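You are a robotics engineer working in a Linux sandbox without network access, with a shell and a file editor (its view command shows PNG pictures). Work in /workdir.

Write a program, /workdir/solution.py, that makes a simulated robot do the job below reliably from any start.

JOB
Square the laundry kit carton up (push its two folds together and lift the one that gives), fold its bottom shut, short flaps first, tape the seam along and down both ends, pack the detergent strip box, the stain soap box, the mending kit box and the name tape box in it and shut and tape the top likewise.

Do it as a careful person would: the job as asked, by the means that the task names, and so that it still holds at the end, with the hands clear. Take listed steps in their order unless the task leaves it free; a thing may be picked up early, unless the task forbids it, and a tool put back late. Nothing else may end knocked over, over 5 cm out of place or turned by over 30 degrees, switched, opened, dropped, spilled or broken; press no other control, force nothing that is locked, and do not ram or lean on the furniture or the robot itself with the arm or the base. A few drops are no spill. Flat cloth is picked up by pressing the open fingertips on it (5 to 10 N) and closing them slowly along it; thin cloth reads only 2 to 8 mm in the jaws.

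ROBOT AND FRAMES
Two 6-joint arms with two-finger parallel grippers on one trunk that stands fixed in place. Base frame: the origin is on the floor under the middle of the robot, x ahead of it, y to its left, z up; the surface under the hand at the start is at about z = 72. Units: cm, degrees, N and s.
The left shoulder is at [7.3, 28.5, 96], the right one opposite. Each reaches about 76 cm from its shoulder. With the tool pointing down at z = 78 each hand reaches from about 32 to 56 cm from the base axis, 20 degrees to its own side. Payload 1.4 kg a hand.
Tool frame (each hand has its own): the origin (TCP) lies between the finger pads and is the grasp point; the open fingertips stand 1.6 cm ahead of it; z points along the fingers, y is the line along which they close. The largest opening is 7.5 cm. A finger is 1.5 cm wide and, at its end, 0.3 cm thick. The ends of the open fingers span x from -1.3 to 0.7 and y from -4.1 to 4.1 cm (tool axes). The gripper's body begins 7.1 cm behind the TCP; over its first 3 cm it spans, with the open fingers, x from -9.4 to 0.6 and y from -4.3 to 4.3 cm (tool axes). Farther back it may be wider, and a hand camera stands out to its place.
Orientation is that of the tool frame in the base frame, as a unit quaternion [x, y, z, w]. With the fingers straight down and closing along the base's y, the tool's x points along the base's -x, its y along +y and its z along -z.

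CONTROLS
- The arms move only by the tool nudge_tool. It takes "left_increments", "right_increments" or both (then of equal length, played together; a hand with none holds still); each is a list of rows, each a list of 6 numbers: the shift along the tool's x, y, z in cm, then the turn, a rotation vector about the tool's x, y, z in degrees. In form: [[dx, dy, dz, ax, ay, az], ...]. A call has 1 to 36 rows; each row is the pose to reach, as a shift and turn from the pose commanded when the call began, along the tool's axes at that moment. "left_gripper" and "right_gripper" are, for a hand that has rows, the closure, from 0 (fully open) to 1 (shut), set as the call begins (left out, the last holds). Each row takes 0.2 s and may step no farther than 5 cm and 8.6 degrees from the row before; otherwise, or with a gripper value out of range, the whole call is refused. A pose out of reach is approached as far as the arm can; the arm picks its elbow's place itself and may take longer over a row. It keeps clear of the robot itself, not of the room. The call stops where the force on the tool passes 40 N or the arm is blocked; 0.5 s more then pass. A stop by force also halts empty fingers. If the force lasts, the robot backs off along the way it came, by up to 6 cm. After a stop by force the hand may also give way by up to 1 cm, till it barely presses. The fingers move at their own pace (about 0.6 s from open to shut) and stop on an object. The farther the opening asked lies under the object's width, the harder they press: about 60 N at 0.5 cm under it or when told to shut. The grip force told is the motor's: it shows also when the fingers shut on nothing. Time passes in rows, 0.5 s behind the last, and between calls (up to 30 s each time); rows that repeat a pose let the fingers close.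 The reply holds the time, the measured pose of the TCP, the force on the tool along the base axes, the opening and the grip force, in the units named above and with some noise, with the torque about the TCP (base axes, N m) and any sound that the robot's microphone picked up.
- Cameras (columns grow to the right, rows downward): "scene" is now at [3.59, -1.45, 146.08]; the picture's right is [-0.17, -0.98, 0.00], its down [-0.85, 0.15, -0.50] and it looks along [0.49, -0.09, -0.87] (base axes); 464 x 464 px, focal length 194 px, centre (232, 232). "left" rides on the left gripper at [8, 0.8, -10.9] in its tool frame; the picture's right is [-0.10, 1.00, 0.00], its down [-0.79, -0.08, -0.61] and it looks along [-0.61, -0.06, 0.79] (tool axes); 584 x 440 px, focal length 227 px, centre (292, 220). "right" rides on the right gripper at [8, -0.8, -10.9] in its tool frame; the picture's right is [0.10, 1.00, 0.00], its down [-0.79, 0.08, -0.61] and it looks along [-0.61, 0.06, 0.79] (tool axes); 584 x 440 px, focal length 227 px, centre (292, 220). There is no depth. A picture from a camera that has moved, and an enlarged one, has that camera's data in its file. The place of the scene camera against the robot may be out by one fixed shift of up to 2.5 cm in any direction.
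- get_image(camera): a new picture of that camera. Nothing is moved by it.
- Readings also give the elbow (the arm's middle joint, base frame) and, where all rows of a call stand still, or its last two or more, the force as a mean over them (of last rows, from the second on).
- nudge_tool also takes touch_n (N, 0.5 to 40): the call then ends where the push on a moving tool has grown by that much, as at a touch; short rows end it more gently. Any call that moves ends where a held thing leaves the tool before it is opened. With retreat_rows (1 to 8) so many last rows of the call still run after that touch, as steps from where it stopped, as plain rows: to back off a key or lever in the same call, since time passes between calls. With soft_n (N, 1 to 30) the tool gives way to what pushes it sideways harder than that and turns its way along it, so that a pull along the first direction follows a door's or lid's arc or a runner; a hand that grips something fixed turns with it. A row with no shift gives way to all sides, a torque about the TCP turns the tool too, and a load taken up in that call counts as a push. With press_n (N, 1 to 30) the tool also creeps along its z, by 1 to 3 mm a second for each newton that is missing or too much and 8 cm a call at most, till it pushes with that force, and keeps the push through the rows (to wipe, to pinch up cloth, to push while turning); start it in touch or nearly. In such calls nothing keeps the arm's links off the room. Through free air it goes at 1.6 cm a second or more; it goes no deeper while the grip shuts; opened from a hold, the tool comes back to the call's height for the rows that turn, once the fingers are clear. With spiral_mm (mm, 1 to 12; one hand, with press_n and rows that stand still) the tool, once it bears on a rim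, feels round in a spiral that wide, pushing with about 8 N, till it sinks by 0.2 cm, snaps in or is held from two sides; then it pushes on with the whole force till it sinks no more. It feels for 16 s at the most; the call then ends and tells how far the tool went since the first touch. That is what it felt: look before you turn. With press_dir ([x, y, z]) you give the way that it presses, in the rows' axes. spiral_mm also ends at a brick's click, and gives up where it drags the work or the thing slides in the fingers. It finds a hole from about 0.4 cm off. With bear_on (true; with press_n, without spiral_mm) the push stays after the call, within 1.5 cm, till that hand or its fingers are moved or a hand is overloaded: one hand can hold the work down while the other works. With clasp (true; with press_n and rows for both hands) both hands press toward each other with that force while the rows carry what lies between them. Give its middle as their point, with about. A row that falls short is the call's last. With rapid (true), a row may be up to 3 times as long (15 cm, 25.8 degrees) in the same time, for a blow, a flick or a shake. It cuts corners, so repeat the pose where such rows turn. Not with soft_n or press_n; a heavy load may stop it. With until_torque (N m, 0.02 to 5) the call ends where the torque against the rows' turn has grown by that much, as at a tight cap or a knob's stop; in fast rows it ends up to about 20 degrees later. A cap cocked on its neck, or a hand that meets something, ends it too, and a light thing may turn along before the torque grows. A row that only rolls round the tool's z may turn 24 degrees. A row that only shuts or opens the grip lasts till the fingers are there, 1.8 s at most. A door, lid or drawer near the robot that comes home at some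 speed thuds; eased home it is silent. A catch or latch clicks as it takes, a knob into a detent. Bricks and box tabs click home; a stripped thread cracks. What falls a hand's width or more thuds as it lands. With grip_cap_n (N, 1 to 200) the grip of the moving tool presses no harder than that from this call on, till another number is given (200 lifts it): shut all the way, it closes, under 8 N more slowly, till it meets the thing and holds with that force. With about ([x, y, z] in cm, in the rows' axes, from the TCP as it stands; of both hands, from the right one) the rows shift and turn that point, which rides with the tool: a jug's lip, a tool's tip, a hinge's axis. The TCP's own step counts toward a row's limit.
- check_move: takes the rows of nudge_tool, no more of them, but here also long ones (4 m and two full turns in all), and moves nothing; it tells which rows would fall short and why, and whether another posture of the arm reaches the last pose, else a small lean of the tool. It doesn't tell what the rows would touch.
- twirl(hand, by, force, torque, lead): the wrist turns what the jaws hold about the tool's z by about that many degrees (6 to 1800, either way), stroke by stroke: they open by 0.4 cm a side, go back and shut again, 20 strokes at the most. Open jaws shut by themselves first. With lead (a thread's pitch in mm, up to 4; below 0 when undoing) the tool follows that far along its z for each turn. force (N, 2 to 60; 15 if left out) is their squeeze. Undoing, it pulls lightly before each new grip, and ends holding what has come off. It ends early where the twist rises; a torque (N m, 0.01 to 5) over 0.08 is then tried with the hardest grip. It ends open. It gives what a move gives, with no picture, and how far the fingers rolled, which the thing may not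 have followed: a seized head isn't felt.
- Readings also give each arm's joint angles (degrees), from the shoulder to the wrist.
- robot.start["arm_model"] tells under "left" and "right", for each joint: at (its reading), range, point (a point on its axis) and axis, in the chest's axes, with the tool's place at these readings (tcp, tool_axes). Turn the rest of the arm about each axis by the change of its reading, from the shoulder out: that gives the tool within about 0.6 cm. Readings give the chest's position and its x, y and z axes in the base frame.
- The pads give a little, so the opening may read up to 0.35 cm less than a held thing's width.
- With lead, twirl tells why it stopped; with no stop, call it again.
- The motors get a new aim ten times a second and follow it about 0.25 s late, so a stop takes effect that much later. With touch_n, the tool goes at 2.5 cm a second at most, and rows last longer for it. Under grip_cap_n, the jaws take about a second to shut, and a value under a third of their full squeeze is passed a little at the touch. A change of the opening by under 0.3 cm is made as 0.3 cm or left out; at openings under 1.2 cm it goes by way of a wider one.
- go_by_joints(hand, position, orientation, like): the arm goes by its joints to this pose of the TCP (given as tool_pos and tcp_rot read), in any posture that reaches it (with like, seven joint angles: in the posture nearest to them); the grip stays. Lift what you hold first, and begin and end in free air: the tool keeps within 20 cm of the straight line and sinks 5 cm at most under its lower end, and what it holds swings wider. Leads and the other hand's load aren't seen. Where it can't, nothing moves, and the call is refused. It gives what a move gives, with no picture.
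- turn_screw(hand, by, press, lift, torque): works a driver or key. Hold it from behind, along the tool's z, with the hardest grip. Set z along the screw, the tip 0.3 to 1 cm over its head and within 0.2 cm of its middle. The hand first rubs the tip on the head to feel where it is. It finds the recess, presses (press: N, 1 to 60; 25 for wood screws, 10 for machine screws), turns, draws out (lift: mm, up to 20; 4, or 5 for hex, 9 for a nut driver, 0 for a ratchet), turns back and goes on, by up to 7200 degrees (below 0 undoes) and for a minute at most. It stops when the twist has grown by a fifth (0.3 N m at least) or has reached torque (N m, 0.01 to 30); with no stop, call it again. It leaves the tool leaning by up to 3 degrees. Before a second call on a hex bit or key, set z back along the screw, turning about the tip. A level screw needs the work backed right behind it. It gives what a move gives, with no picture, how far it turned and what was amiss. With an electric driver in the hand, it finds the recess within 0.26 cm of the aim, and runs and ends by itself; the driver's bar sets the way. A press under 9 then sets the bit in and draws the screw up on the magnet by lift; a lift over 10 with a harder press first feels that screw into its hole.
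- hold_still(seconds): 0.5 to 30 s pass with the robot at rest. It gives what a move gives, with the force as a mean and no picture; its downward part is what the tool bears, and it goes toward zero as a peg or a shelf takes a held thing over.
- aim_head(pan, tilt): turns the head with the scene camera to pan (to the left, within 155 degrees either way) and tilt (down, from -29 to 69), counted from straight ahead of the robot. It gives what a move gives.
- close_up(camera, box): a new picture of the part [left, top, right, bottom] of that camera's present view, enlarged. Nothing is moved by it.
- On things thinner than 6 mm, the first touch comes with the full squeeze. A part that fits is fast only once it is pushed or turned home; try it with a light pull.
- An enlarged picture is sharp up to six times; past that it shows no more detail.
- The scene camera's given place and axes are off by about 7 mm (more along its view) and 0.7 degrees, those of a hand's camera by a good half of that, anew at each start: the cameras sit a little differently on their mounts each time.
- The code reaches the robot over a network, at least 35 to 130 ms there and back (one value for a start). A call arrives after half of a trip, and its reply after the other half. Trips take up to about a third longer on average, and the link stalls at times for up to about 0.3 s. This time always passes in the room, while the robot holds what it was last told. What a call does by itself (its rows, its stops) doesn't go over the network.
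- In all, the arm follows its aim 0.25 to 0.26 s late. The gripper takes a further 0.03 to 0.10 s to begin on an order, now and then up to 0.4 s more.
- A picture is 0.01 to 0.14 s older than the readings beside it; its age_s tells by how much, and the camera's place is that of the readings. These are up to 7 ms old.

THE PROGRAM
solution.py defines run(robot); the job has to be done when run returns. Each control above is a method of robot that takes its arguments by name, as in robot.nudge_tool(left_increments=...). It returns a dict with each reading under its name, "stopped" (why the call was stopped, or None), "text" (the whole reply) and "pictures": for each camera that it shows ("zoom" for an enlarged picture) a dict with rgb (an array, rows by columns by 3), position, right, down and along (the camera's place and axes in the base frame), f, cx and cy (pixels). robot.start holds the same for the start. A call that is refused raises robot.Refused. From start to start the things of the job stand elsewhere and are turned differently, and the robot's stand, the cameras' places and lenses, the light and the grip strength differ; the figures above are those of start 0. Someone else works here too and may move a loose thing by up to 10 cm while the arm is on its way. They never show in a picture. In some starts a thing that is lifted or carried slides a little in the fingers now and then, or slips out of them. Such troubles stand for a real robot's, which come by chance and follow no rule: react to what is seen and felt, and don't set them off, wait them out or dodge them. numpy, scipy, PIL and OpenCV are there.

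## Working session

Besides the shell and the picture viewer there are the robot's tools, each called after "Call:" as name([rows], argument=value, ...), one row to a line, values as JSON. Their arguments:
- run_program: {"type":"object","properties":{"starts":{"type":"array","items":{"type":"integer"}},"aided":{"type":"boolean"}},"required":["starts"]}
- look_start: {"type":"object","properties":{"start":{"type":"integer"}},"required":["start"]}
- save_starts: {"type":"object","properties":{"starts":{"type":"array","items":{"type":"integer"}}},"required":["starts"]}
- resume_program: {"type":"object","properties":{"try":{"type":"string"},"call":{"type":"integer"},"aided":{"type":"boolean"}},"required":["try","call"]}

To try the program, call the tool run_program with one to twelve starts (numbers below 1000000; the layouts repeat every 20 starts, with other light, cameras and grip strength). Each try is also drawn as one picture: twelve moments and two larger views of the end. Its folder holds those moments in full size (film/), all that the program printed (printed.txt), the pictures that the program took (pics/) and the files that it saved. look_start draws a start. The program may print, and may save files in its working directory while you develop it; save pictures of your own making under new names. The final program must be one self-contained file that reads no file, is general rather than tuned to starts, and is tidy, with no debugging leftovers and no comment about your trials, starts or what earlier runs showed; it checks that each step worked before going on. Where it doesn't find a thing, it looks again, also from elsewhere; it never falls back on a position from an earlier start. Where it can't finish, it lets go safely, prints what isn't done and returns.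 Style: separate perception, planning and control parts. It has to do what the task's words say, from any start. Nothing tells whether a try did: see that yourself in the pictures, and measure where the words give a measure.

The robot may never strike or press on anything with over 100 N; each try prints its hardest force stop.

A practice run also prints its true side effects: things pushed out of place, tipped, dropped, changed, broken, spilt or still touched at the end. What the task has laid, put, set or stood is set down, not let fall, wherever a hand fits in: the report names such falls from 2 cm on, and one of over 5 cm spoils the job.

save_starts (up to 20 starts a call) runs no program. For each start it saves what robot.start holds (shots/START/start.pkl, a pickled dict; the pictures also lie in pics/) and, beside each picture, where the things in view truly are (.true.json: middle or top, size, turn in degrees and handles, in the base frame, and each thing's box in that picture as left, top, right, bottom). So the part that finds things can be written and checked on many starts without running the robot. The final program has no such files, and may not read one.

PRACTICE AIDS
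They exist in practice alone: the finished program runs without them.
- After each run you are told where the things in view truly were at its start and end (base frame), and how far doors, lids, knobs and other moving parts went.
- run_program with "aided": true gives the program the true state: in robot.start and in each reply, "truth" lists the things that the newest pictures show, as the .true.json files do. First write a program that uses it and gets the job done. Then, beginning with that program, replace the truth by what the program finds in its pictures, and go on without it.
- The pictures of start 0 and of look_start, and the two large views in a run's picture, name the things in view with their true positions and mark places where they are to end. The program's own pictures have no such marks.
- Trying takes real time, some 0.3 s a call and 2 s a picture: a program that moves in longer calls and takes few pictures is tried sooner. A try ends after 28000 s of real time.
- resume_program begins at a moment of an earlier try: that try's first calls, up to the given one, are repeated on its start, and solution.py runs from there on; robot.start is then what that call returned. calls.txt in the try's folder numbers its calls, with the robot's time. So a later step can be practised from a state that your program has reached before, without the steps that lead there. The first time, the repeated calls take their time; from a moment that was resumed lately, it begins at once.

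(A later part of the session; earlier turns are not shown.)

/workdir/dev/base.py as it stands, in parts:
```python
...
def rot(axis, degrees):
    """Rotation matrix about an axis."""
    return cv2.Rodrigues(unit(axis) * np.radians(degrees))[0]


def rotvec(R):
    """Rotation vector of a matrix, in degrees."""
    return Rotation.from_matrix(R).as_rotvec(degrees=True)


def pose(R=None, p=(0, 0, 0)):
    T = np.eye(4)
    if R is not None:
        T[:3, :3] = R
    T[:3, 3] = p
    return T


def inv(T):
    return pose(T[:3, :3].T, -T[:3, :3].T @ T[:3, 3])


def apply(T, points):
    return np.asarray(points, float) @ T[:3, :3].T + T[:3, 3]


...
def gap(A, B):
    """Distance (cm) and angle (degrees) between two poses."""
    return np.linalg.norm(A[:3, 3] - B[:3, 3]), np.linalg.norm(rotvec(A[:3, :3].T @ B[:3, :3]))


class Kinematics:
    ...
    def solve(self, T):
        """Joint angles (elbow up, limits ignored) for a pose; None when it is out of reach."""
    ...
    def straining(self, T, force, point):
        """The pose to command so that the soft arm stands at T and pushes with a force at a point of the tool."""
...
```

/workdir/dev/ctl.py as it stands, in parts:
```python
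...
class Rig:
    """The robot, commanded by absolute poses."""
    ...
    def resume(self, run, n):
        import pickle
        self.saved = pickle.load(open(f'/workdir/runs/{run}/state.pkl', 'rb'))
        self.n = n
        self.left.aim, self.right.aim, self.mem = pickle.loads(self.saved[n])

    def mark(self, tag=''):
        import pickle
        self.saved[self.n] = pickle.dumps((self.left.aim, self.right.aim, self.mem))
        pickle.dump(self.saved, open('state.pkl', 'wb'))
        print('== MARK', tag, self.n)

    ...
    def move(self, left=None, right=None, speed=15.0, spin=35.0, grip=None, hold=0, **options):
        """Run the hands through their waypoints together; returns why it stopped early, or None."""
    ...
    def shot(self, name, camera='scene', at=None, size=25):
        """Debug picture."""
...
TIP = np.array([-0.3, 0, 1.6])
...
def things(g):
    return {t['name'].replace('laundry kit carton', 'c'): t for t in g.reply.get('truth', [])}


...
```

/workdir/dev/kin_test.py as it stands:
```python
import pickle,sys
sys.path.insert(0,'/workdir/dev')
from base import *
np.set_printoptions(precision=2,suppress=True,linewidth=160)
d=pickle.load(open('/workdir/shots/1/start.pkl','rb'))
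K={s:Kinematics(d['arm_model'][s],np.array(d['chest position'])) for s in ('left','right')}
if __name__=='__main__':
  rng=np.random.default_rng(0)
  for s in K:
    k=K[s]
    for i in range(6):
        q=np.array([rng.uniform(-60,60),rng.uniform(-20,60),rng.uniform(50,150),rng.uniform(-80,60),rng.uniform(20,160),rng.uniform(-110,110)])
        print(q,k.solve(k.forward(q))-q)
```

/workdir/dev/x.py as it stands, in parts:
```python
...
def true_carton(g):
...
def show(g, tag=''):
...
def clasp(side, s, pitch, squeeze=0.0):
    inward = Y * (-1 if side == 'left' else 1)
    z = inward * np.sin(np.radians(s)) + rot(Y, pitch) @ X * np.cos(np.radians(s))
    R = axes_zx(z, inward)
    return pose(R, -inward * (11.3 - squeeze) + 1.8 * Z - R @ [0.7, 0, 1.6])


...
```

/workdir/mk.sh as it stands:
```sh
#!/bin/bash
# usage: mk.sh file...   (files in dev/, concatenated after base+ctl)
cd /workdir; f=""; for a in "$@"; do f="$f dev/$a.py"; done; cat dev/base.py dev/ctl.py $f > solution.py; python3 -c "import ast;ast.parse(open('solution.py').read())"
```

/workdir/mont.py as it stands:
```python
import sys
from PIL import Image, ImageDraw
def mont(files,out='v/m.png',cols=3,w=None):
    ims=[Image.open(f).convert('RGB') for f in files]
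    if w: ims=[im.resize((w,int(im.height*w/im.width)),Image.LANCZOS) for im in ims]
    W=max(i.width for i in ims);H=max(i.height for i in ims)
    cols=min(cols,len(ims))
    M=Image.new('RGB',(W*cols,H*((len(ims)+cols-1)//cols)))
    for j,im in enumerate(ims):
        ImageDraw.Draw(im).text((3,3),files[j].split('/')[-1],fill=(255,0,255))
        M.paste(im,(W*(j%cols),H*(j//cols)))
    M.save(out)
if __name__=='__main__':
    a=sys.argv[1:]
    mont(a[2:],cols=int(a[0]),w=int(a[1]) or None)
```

```bash
cd /workdir; cat > dev/e16.py <<'E'

def run(robot):
    g=Rig(robot); R=g.right; L=g.left; g.VERBOSE=False
    g.resume('030_start18',16)
    c=[39.1,2.3]; yaw=0
    at=lambda a,z: pose(rot(Z,yaw)@rot(Y,a),[*c,72.9+z])
    def hands(Cs,sq,f=0,s=53,p0=30): return {side:[g.arms[side].kin.straining(C@clasp(side,s,p0,sq),C[:3,1]*f*(1 if side=='right' else -1),TIP) for C in Cs] for side in ('left','right')}
    def both(Cs,sq,f=0,**k): 
        return g.move(**hands(Cs,sq,f,p0=-30 if 0 else P0),**k)
    P0=30
    for a in (0,45,90): print(a,[g.arms[s].kin.solve(T[0]).round() for s,T in hands([at(a,14)],0,P0).items()])
    both([at(0,7.85)],0,8,hold=1,speed=3); show(g,'squeeze')
    both([at(0,11),at(15,14.5),at(30,16),at(45,16.3),at(60,16.3),at(75,15.8),at(90,14.5)],0,8,speed=6,spin=20); show(g,'turned')
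    both([at(90,12.9)],0,8,speed=3,hold=1); show(g,'down')
    both([at(90,12.9)],-2,0,speed=4,hold=1); show(g,'let go')
    g.mark('up')
    g.shot('s',at=[40,3,85],size=60)
E
./mk.sh plan x e16; sed -n '/def clasp/,/return/p' dev/x.py; cat dev/s_flip.py
```

```text
def clasp(side, s, pitch, squeeze=0.0):
    inward = Y * (-1 if side == 'left' else 1)
    z = inward * np.sin(np.radians(s)) + rot(Y, pitch) @ X * np.cos(np.radians(s))
    R = axes_zx(z, inward)
    return pose(R, -inward * (11.3 - squeeze) + 1.8 * Z - R @ [0.7, 0, 1.6])
import sys; sys.path.insert(0,'/workdir/dev')
from kin_test import *
exec(open('/workdir/dev/plan.py').read())
import itertools
def clasp(side,s,pitch):
    inward=Y*(-1 if side=='left' else 1)
    p=rot(Y,pitch)@X
    z=inward*np.sin(np.radians(s))+p*np.cos(np.radians(s))
    R=axes_zx(z,inward)
    return pose(R,-inward*11.3+Z*1.8-R@[0.7,0,1.6])
for cx,cy,yaw in [(33,0,0),(37,0,0),(40,3,0),(44,0,0),(37,-6,0),(37,-12,0),(42,-12,0),(34,-19,0),(34,-19,-20),(38,-12,-20),(40,-12,20)]:
    out=[]
    for s,p0 in itertools.product(range(25,86,7),range(-10,50,6)):
        m=[]
        for side in ('left','right'):
          mm=99
          for a,z in ((0,7.85),(0,12),(30,15.8),(60,15.8),(90,15),(90,12.75)):
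            C=pose(rot(Z,yaw)@rot(Y,a),[cx,cy,72.9+z])
            mm=min(mm,room_left(K[side],C@clasp(side,s,p0),7.5))
          m.append(round(mm,1))
        out.append((min(m),s,p0,m))
    out.sort(reverse=True); print((cx,cy,yaw),[(o[1],o[2],float(o[0])) for o in out[:6]])
```

Call:
resume_program(try="030_start18", call=16, aided=true)

```text
start 18: the program ran to its end; ended at 55 s after 6 calls; force stops 0; side effects: lk carton back top is still touched; picture: runs/031_start18/film.png
truly, at the start (base frame, cm): laundry kit carton middle [39.0, 2.3, 73.1], turned -91.0 degrees; detergent strip box middle [47.8, 25.2, 74.3], turned 122.0 degrees; laundry kit carton inside top [34.5, 2.4, 80.7], turned -91.0 degrees; stain soap box middle [35.4, 24.9, 74.4], turned 117.0 degrees; mending kit box middle [35.3, 35.8, 74.0], turned 173.0 degrees; name tape box middle [27.8, 27.0, 74.1], turned -94.0 degrees; laundry kit carton left bottom flap middle [30.5, 5.9, 73.7], turned to 0.0 degrees (shut 90.0, open 0.0); laundry kit carton front bottom flap middle [30.1, 2.4, 73.1], turned to 0.0 degrees (shut 90.0, open 0.0); laundry kit carton left wall middle [39.0, 5.8, 73.7], turned to 2.0 degrees (shut 90.0, open 0.0); laundry kit carton back bottom flap middle [29.9, -12.6, 74.0], turned to 0.0 degrees (shut 90.0, open 0.0); black work board middle [39.8, -6.2, 72.4], turned -91.0 degrees; laundry kit carton back wall middle [38.7, -12.7, 74.0], turned to 178.0 degrees (shut 90.0, open 0.0); laundry kit carton left top flap middle [47.5, 5.7, 73.7], turned to 0.0 degrees (shut 90.0, open 0.0); laundry kit carton front top flap middle [47.8, 2.2, 73.1], turned to 0.0 degrees (shut 90.0, open 0.0); laundry kit carton back top flap middle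 [47.6, -12.8, 74.0], turned to 0.0 degrees (shut 90.0, open 0.0)
truly, at the end (base frame, cm): laundry kit carton middle [38.3, 2.9, 73.4], turned -89.0 degrees; detergent strip box middle [47.8, 25.2, 74.3], turned 122.0 degrees; laundry kit carton inside top [34.5, 2.8, 81.4], turned -89.0 degrees; stain soap box middle [35.4, 24.9, 74.4], turned 117.0 degrees; mending kit box middle [35.3, 35.8, 74.0], turned 173.0 degrees; name tape box middle [27.8, 27.0, 74.1], turned -94.0 degrees; laundry kit carton left wall middle [38.8, 12.0, 80.9], turned to 74.1 degrees (shut 90.0, open 0.0); laundry kit carton left top flap middle [47.3, 12.1, 80.2], turned to 0.0 degrees (shut 90.0, open 0.0); laundry kit carton right wall middle [39.1, -10.3, 80.8], turned to 74.1 degrees (shut 90.0, open 0.0); laundry kit carton back wall middle [39.5, -1.2, 88.2], turned to 105.9 degrees (shut 90.0, open 0.0); laundry kit carton right top flap middle [47.5, -10.2, 80.1], turned to 0.3 degrees (shut 90.0, open 0.0); laundry kit carton back top flap middle [48.3, -1.1, 87.1], turned to 6.1 degrees (shut 90.0, open 0.0); laundry kit carton left bottom flap middle [30.3, 11.9, 81.6], turned to 0.0 degrees (shut 90.0, open 0.0); laundry kit carton right bottom flap middle [30.6, -10.4, 81.4], turned to -0.0 degrees (shut 90.0, open 0.0); laundry kit carton back bottom flap middle [30.7, -1.3, 88.9], turned to 0.1 degrees (shut 90.0, open 0.0); black work board middle [39.8, -6.2, 72.4], turned -91.0 degrees
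truly, parts that move: laundry kit carton left bottom flap turns from 90 (shut) to 0 (open) degrees: 0 at the start, 0 to 0 on the way, 0 at the end; laundry kit carton front bottom flap turns from 90 (shut) to 0 (open) degrees: 0 at the start, 0 to 0.6 on the way, 0.6 at the end; laundry kit carton left wall turns from 90 (shut) to 0 (open) degrees: 2 at the start, 2 to 135 on the way, 74.1 at the end; laundry kit carton back bottom flap turns from 90 (shut) to 0 (open) degrees: 0 at the start, 0 to 0.1 on the way, 0.1 at the end; laundry kit carton back wall turns from 90 (shut) to 0 (open) degrees: 178 at the start, 45 to 178 on the way, 105.9 at the end; laundry kit carton left top flap turns from 90 (shut) to 0 (open) degrees: 0 at the start, 0 to 0 on the way, 0 at the end; laundry kit carton front top flap turns from 90 (shut) to 0 (open) degrees: 0 at the start, 0 to 5 on the way, 4.5 at the end; laundry kit carton back top flap turns from 90 (shut) to 0 (open) degrees: 0 at the start, 0 to 6.1 on the way, 6.1 at the end
0 [array([  0.,  25., 151., -53.,  26.,  88.]), array([ 10.,  26., 151., -63.,  35.,  95.])]
45 [array([  1.,  25., 124.,  20.,  28.,  86.]), array([  9.,  24., 126.,   5.,  30.,  99.])]
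90 [array([ 1., 48., 91., 74., 29., 87.]), array([ 8., 46., 93., 63., 26., 98.])]
>> squeeze C[39.   2.4 80.8] ex[1. 0. 0.] ey[0. 1. 0.] Lw=90 FL [-0.3  7.9  0.7] FR [-1.4 -7.8  1.5]
>> turned C[38.7  2.1 80.7] ex[ 1.    0.01 -0.05] ey[-0.01  1.    0.06] Bt=4 Ft=3 Lw=84 FL [-1.4 -0.6  0.7] FR [-1.  -1.4 14.4]
>> down C[39.   2.2 80.9] ex[ 1.    0.01 -0.09] ey[-0.01  1.    0.05] Bt=4 Ft=5 Lw=85 FL [ 0.3 -0.9 -0.6] FR [ 0.1 -1.2 20. ]
>> let go C[38.9  0.9 80.3] ex[ 1.    0.01 -0.08] ey[-0.    0.99  0.16] Bt=6 Ft=4 Lw=74 FL [-0.6 -0.2  0.4] FR [-1.5 -4.9 21.5]
== MARK up 20
```

```bash
cd /workdir; python3 mont.py 3 500 runs/031_start18/film/0[357]* runs/031_start18/s.png; ls runs/031_start18/film; cut -c1-200 runs/031_start18/calls.txt | tail -8
```

```text
00_0s.png
01_6s.png
02_12s.png
03_12s.png
04_22s.png
05_28s.png
06_36s.png
07_42s.png
08_52s.png
09_52s.png
10_55s.png
11_55s.png
15 43.1 s nudge_tool
16 44.4 s nudge_tool
17 46.0 s nudge_tool
18 52.0 s nudge_tool
19 53.5 s nudge_tool
20 55.1 s nudge_tool
21 55.2 s get_image
22 55.4 s close_up
```

View /workdir/v/m.png

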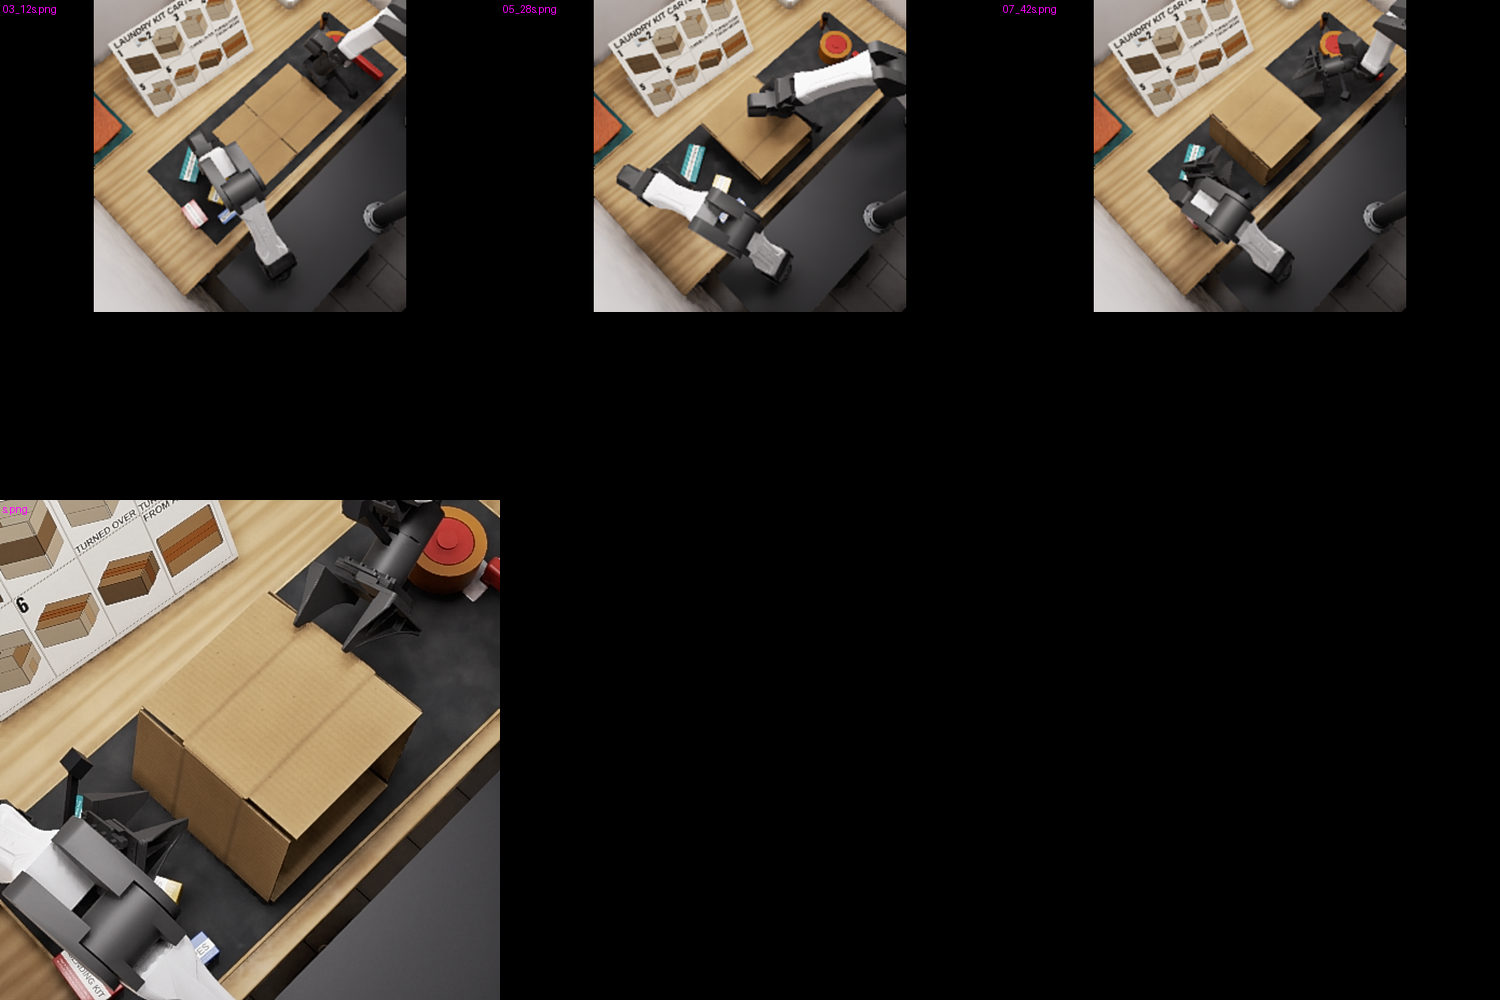

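```bash
cd /workdir; cat > dev/e16.py <<'E'

def run(robot):
    g=Rig(robot); R=g.right; L=g.left; g.VERBOSE=False
    g.resume('030_start18',16)
    c=[39.1,2.3]; yaw=0
    at=lambda a,z: pose(rot(Z,yaw)@rot(Y,a),[*c,72.9+z])
    def hands(Cs,sq,f=0,s=53,p0=30): return {side:[g.arms[side].kin.straining(C@clasp(side,s,p0,sq),C[:3,1]*f*(1 if side=='right' else -1),TIP) for C in Cs] for side in ('left','right')}
    def both(Cs,sq,f=0,**k): 
        return g.move(**hands(Cs,sq,f),**k)
    def tips():
        C=inv(true_carton(g)); print('      ',[apply(C@a.pose,[[.7,3.9,1.6],[.7,-3.9,1.6]]).round(1).tolist() for a in (L,R)])
    both([at(0,7.85)],0,8,hold=1,speed=3); show(g,'squeeze'); tips()
    for a,z in ((0,9),(0,11),(7,13),(15,14.5),(30,16),(45,16.3),(60,16.3),(75,15.8),(90,14.5)):
        both([at(a,z)],0,8,speed=4,spin=15); show(g,f'{a} {z}'); tips()
        if abs(L.force[1])<2: return
    both([at(90,12.9)],0,8,speed=3,hold=1); show(g,'down')
    both([at(90,12.9)],-2,0,speed=4,hold=1); show(g,'let go')
    g.mark('up')
E
./mk.sh plan x e16
```

```text
(no output)
```

Call:
resume_program(try="030_start18", call=16, aided=true)

```text
start 18: the program ran to its end; ended at 53 s after 6 calls; force stops 0; side effects: lk carton right is still touched; picture: runs/032_start18/film.png
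truly, at the start (base frame, cm): laundry kit carton middle [39.0, 2.3, 73.1], turned -91.0 degrees; detergent strip box middle [47.8, 25.2, 74.3], turned 122.0 degrees; laundry kit carton inside top [34.5, 2.4, 80.7], turned -91.0 degrees; stain soap box middle [35.4, 24.9, 74.4], turned 117.0 degrees; mending kit box middle [35.3, 35.8, 74.0], turned 173.0 degrees; name tape box middle [27.8, 27.0, 74.1], turned -94.0 degrees; laundry kit carton left bottom flap middle [30.5, 5.9, 73.7], turned to 0.0 degrees (shut 90.0, open 0.0); laundry kit carton front bottom flap middle [30.1, 2.4, 73.1], turned to 0.0 degrees (shut 90.0, open 0.0); laundry kit carton left wall middle [39.0, 5.8, 73.7], turned to 2.0 degrees (shut 90.0, open 0.0); laundry kit carton back bottom flap middle [29.9, -12.6, 74.0], turned to 0.0 degrees (shut 90.0, open 0.0); black work board middle [39.8, -6.2, 72.4], turned -91.0 degrees; laundry kit carton back wall middle [38.7, -12.7, 74.0], turned to 178.0 degrees (shut 90.0, open 0.0); laundry kit carton left top flap middle [47.5, 5.7, 73.7], turned to 0.0 degrees (shut 90.0, open 0.0); laundry kit carton front top flap middle [47.8, 2.2, 73.1], turned to 0.0 degrees (shut 90.0, open 0.0); laundry kit carton back top flap middle [47.6, -12.8, 74.0], turned to 0.0 degrees (shut 90.0, open 0.0)
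truly, at the end (base frame, cm): laundry kit carton middle [38.9, 2.9, 73.1], turned -90.0 degrees; detergent strip box middle [47.8, 25.2, 74.3], turned 122.0 degrees; stain soap box middle [35.4, 24.9, 74.4], turned 117.0 degrees; mending kit box middle [35.3, 35.8, 74.0], turned 173.0 degrees; laundry kit carton right wall middle [39.0, -8.6, 80.8], turned to 87.9 degrees (shut 90.0, open 0.0); laundry kit carton left wall middle [38.8, 13.8, 80.8], turned to 87.9 degrees (shut 90.0, open 0.0); laundry kit carton back wall middle [38.9, 2.4, 88.4], turned to 92.1 degrees (shut 90.0, open 0.0); laundry kit carton left top flap middle [47.3, 13.9, 80.8], turned to 0.0 degrees (shut 90.0, open 0.0); laundry kit carton right top flap middle [47.4, -8.5, 80.7], turned to -0.0 degrees (shut 90.0, open 0.0); laundry kit carton right bottom flap middle [30.5, -8.6, 80.7], turned to -0.0 degrees (shut 90.0, open 0.0); laundry kit carton left bottom flap middle [30.3, 13.7, 80.8], turned to 0.0 degrees (shut 90.0, open 0.0); laundry kit carton back top flap middle [47.8, 2.4, 88.4], turned to 0.1 degrees (shut 90.0, open 0.0); laundry kit carton back bottom flap middle [30.0, 2.3, 88.4], turned to 0.1 degrees (shut 90.0, open 0.0); black work board middle [39.8, -6.2, 72.4], turned -91.0 degrees; laundry kit carton front bottom flap middle [30.0, 2.8, 73.1], turned to 1.0 degrees (shut 90.0, open 0.0); red tape gun middle [39.7, -39.2, 75.8], turned -1.0 degrees
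truly, parts that move: laundry kit carton left bottom flap turns from 90 (shut) to 0 (open) degrees: 0 at the start, 0 to 0 on the way, 0 at the end; laundry kit carton front bottom flap turns from 90 (shut) to 0 (open) degrees: 0 at the start, 0 to 1 on the way, 1 at the end; laundry kit carton left wall turns from 90 (shut) to 0 (open) degrees: 2 at the start, 2 to 90 on the way, 87.9 at the end; laundry kit carton back bottom flap turns from 90 (shut) to 0 (open) degrees: 0 at the start, 0 to 0.1 on the way, 0.1 at the end; laundry kit carton back wall turns from 90 (shut) to 0 (open) degrees: 178 at the start, 90 to 178 on the way, 92.1 at the end; laundry kit carton left top flap turns from 90 (shut) to 0 (open) degrees: 0 at the start, 0 to 0 on the way, 0 at the end; laundry kit carton front top flap turns from 90 (shut) to 0 (open) degrees: 0 at the start, 0 to 0 on the way, 0 at the end; laundry kit carton back top flap turns from 90 (shut) to 0 (open) degrees: 0 at the start, 0 to 0.1 on the way, 0.1 at the end
>> squeeze C[39.   2.4 80.8] ex[1. 0. 0.] ey[-0.  1.  0.] Lw=90 Rw=90 FL [-0.3  7.9  0.7] FR [-1.4 -7.8  1.5]
       [[[-2.0, 11.0, -1.5], [1.8, 11.0, 5.3]], [[2.0, -11.3, 5.2], [-2.0, -11.4, -1.5]]]
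>> 0 9 C[38.9  2.4 81.7] ex[1.   0.01 0.  ] ey[-0.01  1.   -0.  ] Lw=90 Rw=90 FL [ 0.   6.4 -1.4] FR [-0.7 -7.1 -2.3]
       [[[-2.0, 11.0, -1.5], [1.8, 10.9, 5.3]], [[2.0, -11.3, 5.2], [-2.0, -11.3, -1.5]]]
>> 0 11 C[38.9  2.5 83.7] ex[1.   0.01 0.  ] ey[-0.01  1.    0.  ] Lw=90 Rw=90 FL [ 0.1  7.6 -1.2] FR [ 0.3 -6.3 -2.9]
       [[[-2.0, 11.0, -1.5], [1.8, 10.9, 5.3]], [[2.0, -11.3, 5.3], [-2.0, -11.3, -1.5]]]
>> 7 13 C[38.9  2.5 80.8] ex[ 1.    0.01 -0.  ] ey[-0.01  1.    0.01] Lw=89 Rw=89 FL [-0.3  6.3 -0.1] FR [ 0.4 -5.9 -1.4]
       [[[-2.0, 10.9, 3.8], [2.6, 10.9, 10.1]], [[2.5, -11.3, 9.9], [-2.1, -11.4, 3.7]]]
>> 15 14.5 C[38.9  2.6 80.8] ex[ 1.    0.01 -0.  ] ey[-0.01  1.    0.01] Lw=89 Rw=89 FL [-0.4  7.2 -0.6] FR [ 1.3 -8.1 -1.9]
       [[[-2.3, 10.9, 5.7], [3.1, 10.9, 11.3]], [[3.2, -11.3, 11.0], [-2.3, -11.4, 5.4]]]
>> 30 16 C[38.9  2.6 80.8] ex[1.   0.01 0.  ] ey[-0.01  1.    0.01] Lw=88 Rw=88 FL [-0.7 -0.1 -0.4] FR [-1.2 -0.2 -0.4]
       [[[-2.6, 10.7, 8.1], [4.2, 10.7, 12.0]], [[4.1, -10.9, 12.3], [-2.6, -11.0, 8.4]]]
```

```bash
cd /workdir; cat > dev/e16.py <<'E'

def run(robot):
    g=Rig(robot); R=g.right; L=g.left; g.VERBOSE=False
    g.resume('030_start18',16)
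    c=[39.1,2.3]; yaw=0
    at=lambda a,z: pose(rot(Z,yaw)@rot(Y,a),[*c,72.9+z])
    def hands(Cs,sq,f=0,s=53,p0=30): return {side:[g.arms[side].kin.straining(C@clasp(side,s,p0,sq),C[:3,1]*f*(1 if side=='right' else -1),TIP) for C in Cs] for side in ('left','right')}
    def both(Cs,sq,f=0,**k): 
        return g.move(**hands(Cs,sq,f),**k)
    def off(a,z): return gap(true_carton(g),at(a,z))
    for attempt in range(4):
        both([at(0,7.85)],0,8,hold=1,speed=3); s='try'
        for a,z in ((0,9),(0,11),(7,13),(15,14.5),(30,16),(45,16.3),(60,16.3),(75,15.8),(90,14.5)):
            both([at(a,z)],0,8,speed=4,spin=15); d=off(a,z); s+=f' [{a},{z}: {d[0]:.1f} {d[1]:.0f}]'
            if d[0]>1.5: break
        print(s); show(g)
        if d[0]<=1.5: break
        both([at(a,z)],-2.5,0,speed=5); both([at(0,7.85)],-2.5,0,speed=8); both([at(0,7.85)],0,0,speed=3)
    both([at(90,12.9)],0,8,speed=3,hold=1); show(g,'down')
    both([at(90,12.9)],-2,0,speed=4,hold=1); show(g,'let go')
    g.mark('up')
E
./mk.sh plan x e16
```

```text
(no output)
```

Call:
resume_program(try="030_start18", call=16, aided=true)

```text
start 18: the program ran to its end; ended at 87 s after 30 calls; force stops 0; side effects: none; picture: runs/033_start18/film.png
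truly, at the start (base frame, cm): laundry kit carton middle [39.0, 2.3, 73.1], turned -91.0 degrees; detergent strip box middle [47.8, 25.2, 74.3], turned 122.0 degrees; laundry kit carton inside top [34.5, 2.4, 80.7], turned -91.0 degrees; stain soap box middle [35.4, 24.9, 74.4], turned 117.0 degrees; mending kit box middle [35.3, 35.8, 74.0], turned 173.0 degrees; name tape box middle [27.8, 27.0, 74.1], turned -94.0 degrees; laundry kit carton left bottom flap middle [30.5, 5.9, 73.7], turned to 0.0 degrees (shut 90.0, open 0.0); laundry kit carton front bottom flap middle [30.1, 2.4, 73.1], turned to 0.0 degrees (shut 90.0, open 0.0); laundry kit carton left wall middle [39.0, 5.8, 73.7], turned to 2.0 degrees (shut 90.0, open 0.0); laundry kit carton back bottom flap middle [29.9, -12.6, 74.0], turned to 0.0 degrees (shut 90.0, open 0.0); black work board middle [39.8, -6.2, 72.4], turned -91.0 degrees; laundry kit carton back wall middle [38.7, -12.7, 74.0], turned to 178.0 degrees (shut 90.0, open 0.0); laundry kit carton left top flap middle [47.5, 5.7, 73.7], turned to 0.0 degrees (shut 90.0, open 0.0); laundry kit carton front top flap middle [47.8, 2.2, 73.1], turned to 0.0 degrees (shut 90.0, open 0.0); laundry kit carton back top flap middle [47.6, -12.8, 74.0], turned to 0.0 degrees (shut 90.0, open 0.0)
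truly, at the end (base frame, cm): laundry kit carton middle [39.6, 3.3, 73.1], turned -91.0 degrees; detergent strip box middle [47.8, 25.2, 74.3], turned 122.0 degrees; stain soap box middle [35.3, 24.9, 74.4], turned 117.0 degrees; mending kit box middle [35.3, 35.8, 74.0], turned 173.0 degrees; name tape box middle [27.8, 27.0, 74.1], turned -94.0 degrees; laundry kit carton right wall middle [39.3, -8.9, 80.7], turned to 81.8 degrees (shut 90.0, open 0.0); laundry kit carton left wall middle [39.8, 13.4, 80.7], turned to 81.8 degrees (shut 90.0, open 0.0); laundry kit carton right top flap middle [47.8, -9.1, 80.6], turned to -0.0 degrees (shut 90.0, open 0.0); laundry kit carton left top flap middle [48.3, 13.3, 80.7], turned to 0.0 degrees (shut 90.0, open 0.0); laundry kit carton right bottom flap middle [30.8, -8.8, 80.6], turned to -0.0 degrees (shut 90.0, open 0.0); laundry kit carton left bottom flap middle [31.3, 13.6, 80.7], turned to 0.0 degrees (shut 90.0, open 0.0); laundry kit carton back wall middle [39.5, 1.2, 88.3], turned to 98.2 degrees (shut 90.0, open 0.0); black work board middle [39.8, -6.2, 72.4], turned -91.0 degrees; laundry kit carton back top flap middle [48.4, 1.0, 88.3], turned to 0.2 degrees (shut 90.0, open 0.0); laundry kit carton back bottom flap middle [30.6, 1.4, 88.3], turned to 0.2 degrees (shut 90.0, open 0.0); laundry kit carton front top flap middle [48.4, 3.1, 73.1], turned to 1.1 degrees (shut 90.0, open 0.0)
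truly, parts that move: laundry kit carton left bottom flap turns from 90 (shut) to 0 (open) degrees: 0 at the start, 0 to 0 on the way, 0 at the end; laundry kit carton front bottom flap turns from 90 (shut) to 0 (open) degrees: 0 at the start, 0 to 1.3 on the way, 1.2 at the end; laundry kit carton left wall turns from 90 (shut) to 0 (open) degrees: 2 at the start, 2 to 91.8 on the way, 81.8 at the end; laundry kit carton back bottom flap turns from 90 (shut) to 0 (open) degrees: 0 at the start, 0 to 0.2 on the way, 0.2 at the end; laundry kit carton back wall turns from 90 (shut) to 0 (open) degrees: 178 at the start, 88.2 to 178 on the way, 98.2 at the end; laundry kit carton left top flap turns from 90 (shut) to 0 (open) degrees: 0 at the start, 0 to 0 on the way, 0 at the end; laundry kit carton front top flap turns from 90 (shut) to 0 (open) degrees: 0 at the start, 0 to 1.1 on the way, 1.1 at the end; laundry kit carton back top flap turns from 90 (shut) to 0 (open) degrees: 0 at the start, 0 to 0.2 on the way, 0.2 at the end
try [0,9: 0.3 0] [0,11: 0.3 1] [7,13: 5.2 7]
>>  C[38.8  2.5 80.8] ex[ 1.    0.01 -0.  ] ey[-0.01  1.    0.  ] Lw=89 Rw=89 FL [-0.1  5.4 -0.6] FR [-0.2 -5.  -0.8]
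try [0,9: 0.5 0] [0,11: 0.5 0] [7,13: 5.1 7]
>>  C[38.9  2.5 80.8] ex[ 1. -0. -0.] ey[ 0.    1.   -0.01] Lw=91 Rw=91 FL [ 0.2  5.5 -1.6] FR [ 0.7 -6.6 -1.4]
try [0,9: 0.4 1] [0,11: 0.4 1] [7,13: 5.1 7]
>>  C[39.5  2.4 80.8] ex[ 1. -0.  0.] ey[ 0.    1.   -0.01] Lw=92 Rw=92 FL [ 0.4  5.7 -0.7] FR [-0.1 -4.6 -0.7]
try [0,9: 0.3 1] [0,11: 0.3 1] [7,13: 5.2 7]
>>  C[39.6  2.4 80.8] ex[ 1. -0. -0.] ey[ 0.    1.   -0.01] Lw=91 Rw=91 FL [ 0.8  6.6 -1. ] FR [ 0.5 -7.8 -0.4]
>> down C[39.6  2.8 80.7] ex[ 1.   -0.02  0.  ] ey[0.02 1.   0.02] Lw=86 Rw=86 FL [-0.6  4.5  0.7] FR [-1.  -5.2 -0.6]
>> let go C[39.5  2.2 80.7] ex[ 1.   -0.03 -0.  ] ey[0.03 1.   0.04] Lw=82 Rw=82 FL [-0.9  0.3 -0.3] FR [-0.7  0.3 -0.1]
== MARK up 46
```

```bash
cd /workdir; cat > dev/e16.py <<'E'

def run(robot):
    g=Rig(robot); R=g.right; L=g.left; g.VERBOSE=False
    g.resume('030_start18',16)
    c=[39.1,2.3]; yaw=0
    at=lambda a,z: pose(rot(Z,yaw)@rot(Y,a),[*c,72.9+z])
    def hands(Cs,sq,f=0,s=53,p0=30): return {side:[g.arms[side].kin.straining(C@clasp(side,s,p0,sq),C[:3,1]*f*(1 if side=='right' else -1),TIP) for C in Cs] for side in ('left','right')}
    def both(Cs,sq,f=0,**k): 
        return g.move(**hands(Cs,sq,f),**k)
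    def off(a,z): return gap(true_carton(g),at(a,z))
    roll=lambda a: (a,12.75*np.sin(np.radians(a))+7.85*np.cos(np.radians(a))+.6)
    for f,way in ((8,[(0,z) for z in (9,11,12,13,14,16)]),(8,[(0,10),(2,10),(4,10),(7,10.3),(12,11)]),(16,[(0,9),(0,11),(7,13),(15,14.5)]),(8,[roll(a) for a in (0,5,10,20,30,45)])):
        both([at(0,7.85)],0,f,hold=1,speed=3); s=f'try {f}'
        for i,(a,z) in enumerate(way):
            both([at(a,z)],0,f,speed=4,spin=15); d=off(a,z); s+=f' [{a},{z:.1f}: {d[0]:.1f} {d[1]:.0f} F{L.force[1]:.0f}]'
            if d[0]>1.5: break
        print(s)
        if d[0]<=1.5:
            both([at(*w) for w in way[::-1]]+[at(0,7.85)],0,f,speed=4,spin=15); a,z=0,7.85
        both([at(a,z)],-2.5,0,speed=5); both([at(0,7.85)],-2.5,0,speed=8); both([at(0,7.85)],0,0,speed=3)
E
./mk.sh plan x e16
```

```text
(no output)
```

Call:
resume_program(try="030_start18", call=16, aided=true)

```text
start 18: the program ran to its end; ended at 86 s after 31 calls; force stops 0; side effects: lk carton right is still touched; picture: runs/034_start18/film.png
truly, at the start (base frame, cm): laundry kit carton middle [39.0, 2.3, 73.1], turned -91.0 degrees; detergent strip box middle [47.8, 25.2, 74.3], turned 122.0 degrees; laundry kit carton inside top [34.5, 2.4, 80.7], turned -91.0 degrees; stain soap box middle [35.4, 24.9, 74.4], turned 117.0 degrees; mending kit box middle [35.3, 35.8, 74.0], turned 173.0 degrees; name tape box middle [27.8, 27.0, 74.1], turned -94.0 degrees; laundry kit carton left bottom flap middle [30.5, 5.9, 73.7], turned to 0.0 degrees (shut 90.0, open 0.0); laundry kit carton front bottom flap middle [30.1, 2.4, 73.1], turned to 0.0 degrees (shut 90.0, open 0.0); laundry kit carton left wall middle [39.0, 5.8, 73.7], turned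 to 2.0 degrees (shut 90.0, open 0.0); laundry kit carton back bottom flap middle [29.9, -12.6, 74.0], turned to 0.0 degrees (shut 90.0, open 0.0); black work board middle [39.8, -6.2, 72.4], turned -91.0 degrees; laundry kit carton back wall middle [38.7, -12.7, 74.0], turned to 178.0 degrees (shut 90.0, open 0.0); laundry kit carton left top flap middle [47.5, 5.7, 73.7], turned to 0.0 degrees (shut 90.0, open 0.0); laundry kit carton front top flap middle [47.8, 2.2, 73.1], turned to 0.0 degrees (shut 90.0, open 0.0); laundry kit carton back top flap middle [47.6, -12.8, 74.0], turned to 0.0 degrees (shut 90.0, open 0.0)
truly, at the end (base frame, cm): detergent strip box middle [47.8, 25.2, 74.3], turned 122.0 degrees; stain soap box middle [35.4, 24.9, 74.4], turned 117.0 degrees; mending kit box middle [35.3, 35.8, 74.0], turned 173.0 degrees; name tape box middle [27.8, 27.0, 74.1], turned -94.0 degrees; laundry kit carton right wall middle [39.0, -8.8, 80.8], turned to 88.4 degrees (shut 90.0, open 0.0); laundry kit carton left wall middle [38.5, 13.6, 80.8], turned to 88.4 degrees (shut 90.0, open 0.0); laundry kit carton right bottom flap middle [30.5, -9.0, 80.7], turned to -0.0 degrees (shut 90.0, open 0.0); laundry kit carton left bottom flap middle [30.0, 13.4, 80.8], turned to 0.0 degrees (shut 90.0, open 0.0); laundry kit carton left top flap middle [47.0, 13.7, 80.8], turned to -0.0 degrees (shut 90.0, open 0.0); laundry kit carton right top flap middle [47.5, -8.6, 80.7], turned to 0.0 degrees (shut 90.0, open 0.0); black work board middle [39.8, -6.2, 72.4], turned -91.0 degrees; laundry kit carton back wall middle [38.8, 2.2, 88.4], turned to 91.6 degrees (shut 90.0, open 0.0); laundry kit carton back bottom flap middle [29.9, 2.0, 88.4], turned to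 0.1 degrees (shut 90.0, open 0.0); laundry kit carton back top flap middle [47.7, 2.4, 88.4], turned to 0.1 degrees (shut 90.0, open 0.0); laundry kit carton front bottom flap middle [29.9, 2.4, 73.1], turned to 0.1 degrees (shut 90.0, open 0.0); red tape gun middle [39.7, -39.2, 75.8], turned -1.0 degrees
truly, parts that move: laundry kit carton left bottom flap turns from 90 (shut) to 0 (open) degrees: 0 at the start, 0 to 0 on the way, 0 at the end; laundry kit carton front bottom flap turns from 90 (shut) to 0 (open) degrees: 0 at the start, 0 to 0.1 on the way, 0.1 at the end; laundry kit carton left wall turns from 90 (shut) to 0 (open) degrees: 2 at the start, 2 to 113.1 on the way, 88.4 at the end; laundry kit carton back bottom flap turns from 90 (shut) to 0 (open) degrees: 0 at the start, 0 to 0.1 on the way, 0.1 at the end; laundry kit carton back wall turns from 90 (shut) to 0 (open) degrees: 178 at the start, 66.9 to 178 on the way, 91.6 at the end; laundry kit carton left top flap turns from 90 (shut) to 0 (open) degrees: 0 at the start, 0 to 0 on the way, -0 at the end; laundry kit carton front top flap turns from 90 (shut) to 0 (open) degrees: 0 at the start, 0 to 0 on the way, 0 at the end; laundry kit carton back top flap turns from 90 (shut) to 0 (open) degrees: 0 at the start, 0 to 0.1 on the way, 0.1 at the end
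try 8 [0,9.0: 0.3 0 F6] [0,11.0: 0.3 1 F6] [0,12.0: 0.3 1 F5] [0,13.0: 0.3 0 F6] [0,14.0: 0.3 0 F5] [0,16.0: 0.4 0 F6]
try 8 [0,10.0: 0.4 0 F5] [2,10.0: 1.2 5 F6] [4,10.0: 2.1 4 F6]
try 16 [0,9.0: 0.3 0 F14] [0,11.0: 0.4 0 F14] [7,13.0: 1.7 17 F2]
try 8 [0,8.4: 0.5 1 F6] [5,9.5: 1.7 5 F6]
```

```bash
cd /workdir; cat > dev/e16.py <<'E'

def run(robot):
    g=Rig(robot); R=g.right; L=g.left; g.VERBOSE=False
    g.resume('030_start18',16)
    P=dict(s=53,p0=30,grip=0)
    def at(a,z,dx=0,dy=0,yw=0): return pose(rot(Z,yaw+yw)@rot(Y,a),[c[0]+dx,c[1]+dy,72.9+z])
    def hands(Cs,sq,f=0): return {side:[g.arms[side].kin.straining(C@clasp(side,P['s'],P['p0'],sq),C[:3,1]*f*(1 if side=='right' else -1),TIP) for C in Cs] for side in ('left','right')}
    def both(Cs,sq,f=0,**k): 
        return g.move(**hands(Cs,sq,f),grip={'left':P['grip'],'right':P['grip']},**k)
    f=8
    for name,par,spin,way in (('shift',{},15,[(0,10),(0,10,3),(0,10,0,-3),(0,10)]),('yaw',{},15,[(0,10),(0,10,0,0,4),(0,10,0,0,-4)]),('back',{},15,[(0,10),(-2,10),(-5,10)]),
            ('slow',{},1.5,[(0,10),(1,10),(2,10),(5,10.5)]),('shut',dict(grip=1),15,[(0,10),(3,10),(10,11),(25,12)]),('s35',dict(s=35,grip=0,p0=40),15,[(0,10),(3,10),(10,12),(25,15)])):
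        C=true_carton(g); c=C[:2,3]; yaw=math.degrees(math.atan2(-C[0,1],C[1,1]))
        P.update(par); both([at(0,7.85)],-2.5,0,speed=8,hold=2); both([at(0,7.85)],0,0,speed=3)
        both([at(0,7.85)],0,f,hold=1,speed=3); s=name
        for i,w in enumerate(way):
            both([at(*w)],0,f,speed=4,spin=spin); C=true_carton(g); d=gap(C,at(*w)); s+=f' [{w}: {d[0]:.1f} {rotvec(C[:3,:3]).round().astype(int).tolist()} F{L.force[1]:.0f}]'
            if d[0]>1.5: break
        print(s)
        if d[0]<=1.5:
            both([at(*w) for w in way[::-1]]+[at(0,7.85)],0,f,speed=4,spin=15); w=0,7.85
        both([at(*w)],-2.5,0,speed=5)
E
./mk.sh plan x e16
```

```text
(no output)
```

Call:
resume_program(try="030_start18", call=16, aided=true)

```text
start 18: the program ran to its end; ended at 111 s after 44 calls; force stops 0; side effects: none; picture: runs/035_start18/film.png
truly, at the start (base frame, cm): laundry kit carton middle [39.0, 2.3, 73.1], turned -91.0 degrees; detergent strip box middle [47.8, 25.2, 74.3], turned 122.0 degrees; laundry kit carton inside top [34.5, 2.4, 80.7], turned -91.0 degrees; stain soap box middle [35.4, 24.9, 74.4], turned 117.0 degrees; mending kit box middle [35.3, 35.8, 74.0], turned 173.0 degrees; name tape box middle [27.8, 27.0, 74.1], turned -94.0 degrees; laundry kit carton left bottom flap middle [30.5, 5.9, 73.7], turned to 0.0 degrees (shut 90.0, open 0.0); laundry kit carton front bottom flap middle [30.1, 2.4, 73.1], turned to 0.0 degrees (shut 90.0, open 0.0); laundry kit carton left wall middle [39.0, 5.8, 73.7], turned to 2.0 degrees (shut 90.0, open 0.0); laundry kit carton back bottom flap middle [29.9, -12.6, 74.0], turned to 0.0 degrees (shut 90.0, open 0.0); black work board middle [39.8, -6.2, 72.4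], turned -91.0 degrees; laundry kit carton back wall middle [38.7, -12.7, 74.0], turned to 178.0 degrees (shut 90.0, open 0.0); laundry kit carton left top flap middle [47.5, 5.7, 73.7], turned to 0.0 degrees (shut 90.0, open 0.0); laundry kit carton front top flap middle [47.8, 2.2, 73.1], turned to 0.0 degrees (shut 90.0, open 0.0); laundry kit carton back top flap middle [47.6, -12.8, 74.0], turned to 0.0 degrees (shut 90.0, open 0.0)
truly, at the end (base frame, cm): laundry kit carton middle [40.7, 1.7, 73.1], turned -83.0 degrees; detergent strip box middle [47.8, 25.2, 74.3], turned 122.0 degrees; stain soap box middle [35.4, 24.9, 74.4], turned 117.0 degrees; mending kit box middle [35.3, 35.8, 74.0], turned 173.0 degrees; laundry kit carton left wall middle [39.5, 11.7, 80.7], turned to 81.5 degrees (shut 90.0, open 0.0); laundry kit carton right wall middle [42.2, -10.5, 80.7], turned to 81.5 degrees (shut 90.0, open 0.0); laundry kit carton right bottom flap middle [33.8, -11.5, 80.6], turned to 0.2 degrees (shut 90.0, open 0.0); laundry kit carton left bottom flap middle [31.1, 10.7, 80.7], turned to 0.0 degrees (shut 90.0, open 0.0); laundry kit carton left top flap middle [48.0, 12.7, 80.7], turned to -0.0 degrees (shut 90.0, open 0.0); laundry kit carton right top flap middle [50.7, -9.5, 80.6], turned to 0.0 degrees (shut 90.0, open 0.0); laundry kit carton back wall middle [41.0, -0.5, 88.3], turned to 98.5 degrees (shut 90.0, open 0.0); laundry kit carton back bottom flap middle [32.2, -1.6, 88.3], turned to 0.1 degrees (shut 90.0, open 0.0); black work board middle [39.8, -6.2, 72.4], turned -91.0 degrees; laundry kit carton back top flap middle [49.8, 0.6, 88.3], turned to 0.1 degrees (shut 90.0, open 0.0); laundry kit carton front bottom flap middle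 [31.9, 0.6, 73.1], turned to 0.6 degrees (shut 90.0, open 0.0); laundry kit carton front top flap middle [49.6, 2.8, 73.1], turned to 1.1 degrees (shut 90.0, open 0.0)
truly, parts that move: laundry kit carton left bottom flap turns from 90 (shut) to 0 (open) degrees: 0 at the start, 0 to 0 on the way, 0 at the end; laundry kit carton front bottom flap turns from 90 (shut) to 0 (open) degrees: 0 at the start, 0 to 0.6 on the way, 0.6 at the end; laundry kit carton left wall turns from 90 (shut) to 0 (open) degrees: 2 at the start, 2 to 95.5 on the way, 81.5 at the end; laundry kit carton back bottom flap turns from 90 (shut) to 0 (open) degrees: 0 at the start, 0 to 0.1 on the way, 0.1 at the end; laundry kit carton back wall turns from 90 (shut) to 0 (open) degrees: 178 at the start, 84.5 to 178 on the way, 98.5 at the end; laundry kit carton left top flap turns from 90 (shut) to 0 (open) degrees: 0 at the start, 0 to 0 on the way, -0 at the end; laundry kit carton front top flap turns from 90 (shut) to 0 (open) degrees: 0 at the start, 0 to 1.1 on the way, 1.1 at the end; laundry kit carton back top flap turns from 90 (shut) to 0 (open) degrees: 0 at the start, 0 to 0.1 on the way, 0.1 at the end
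shift [(0, 10): 0.3 [0, 0, 0] F6] [(0, 10, 3): 0.3 [0, 0, 1] F6] [(0, 10, 0, -3): 1.2 [5, 0, 4] F6] [(0, 10): 1.2 [4, 1, 2] F5]
yaw [(0, 10): 0.3 [0, 0, 2] F7] [(0, 10, 0, 0, 4): 1.2 [4, 0, 8] F6] [(0, 10, 0, 0, -4): 1.2 [3, 0, -1] F5]
back [(0, 10): 0.4 [0, 0, 3] F6] [(-2, 10): 0.4 [0, -2, 4] F7] [(-5, 10): 0.3 [0, -5, 4] F6]
slow [(0, 10): 0.4 [0, 0, 4] F6] [(1, 10): 1.3 [4, 0, 5] F5] [(2, 10): 1.2 [4, 0, 5] F6] [(5, 10.5): 2.7 [0, 0, 2] F7]
shut [(0, 10): 0.5 [2, 0, 1] F6] [(3, 10): 1.9 [0, 0, 2] F2]
s35 [(0, 10): 1.7 [-10, -1, 8] F2]
```

```bash
cd /workdir; cat > dev/e16.py <<'E'

def run(robot):
    g=Rig(robot); R=g.right; L=g.left; g.VERBOSE=False
    g.resume('030_start18',16)
    P=dict(s=53,p0=30,grip=0)
    def at(a,z,dx=0,dy=0,yw=0): return pose(rot(Z,yaw+yw)@rot(Y,a),[c[0]+dx,c[1]+dy,72.9+z])
    def hands(Cs,sq,f=0): return {side:[g.arms[side].kin.straining(C@clasp(side,P['s'],P['p0'],sq),C[:3,1]*f*(1 if side=='right' else -1),TIP) for C in Cs] for side in ('left','right')}
    def both(Cs,sq,f=0,**k): 
        return g.move(**hands(Cs,sq,f),grip={'left':P['grip'],'right':P['grip']},**k)
    for name,par,f in (('open',{},6),('open',{},14),('shut',dict(grip=1),12),('s75',dict(s=70,grip=1,p0=45),12)):
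        C=true_carton(g); c=C[:2,3]; yaw=math.degrees(math.atan2(-C[0,1],C[1,1]))
        P.update(par); both([at(0,8)],-2.5,0,speed=8,hold=2); both([at(0,8)],0,0,speed=3)
        both([at(0,8)],0,f,hold=1,speed=3); print(name,f)
        for z in (7.8,7.5,7,6.5,7,7.5):
            both([at(0,z)],0,f,speed=2); C=true_carton(g)
            print('  ',z,C[2,3].round(1),things(g).get('c left wall',{}).get('now'),L.pose[2,3].round(2),L.force,R.pose[2,3].round(2),R.force)
        both([at(0,7)],-2.5,0,speed=5)
E
./mk.sh plan x e16
```

```text
(no output)
```

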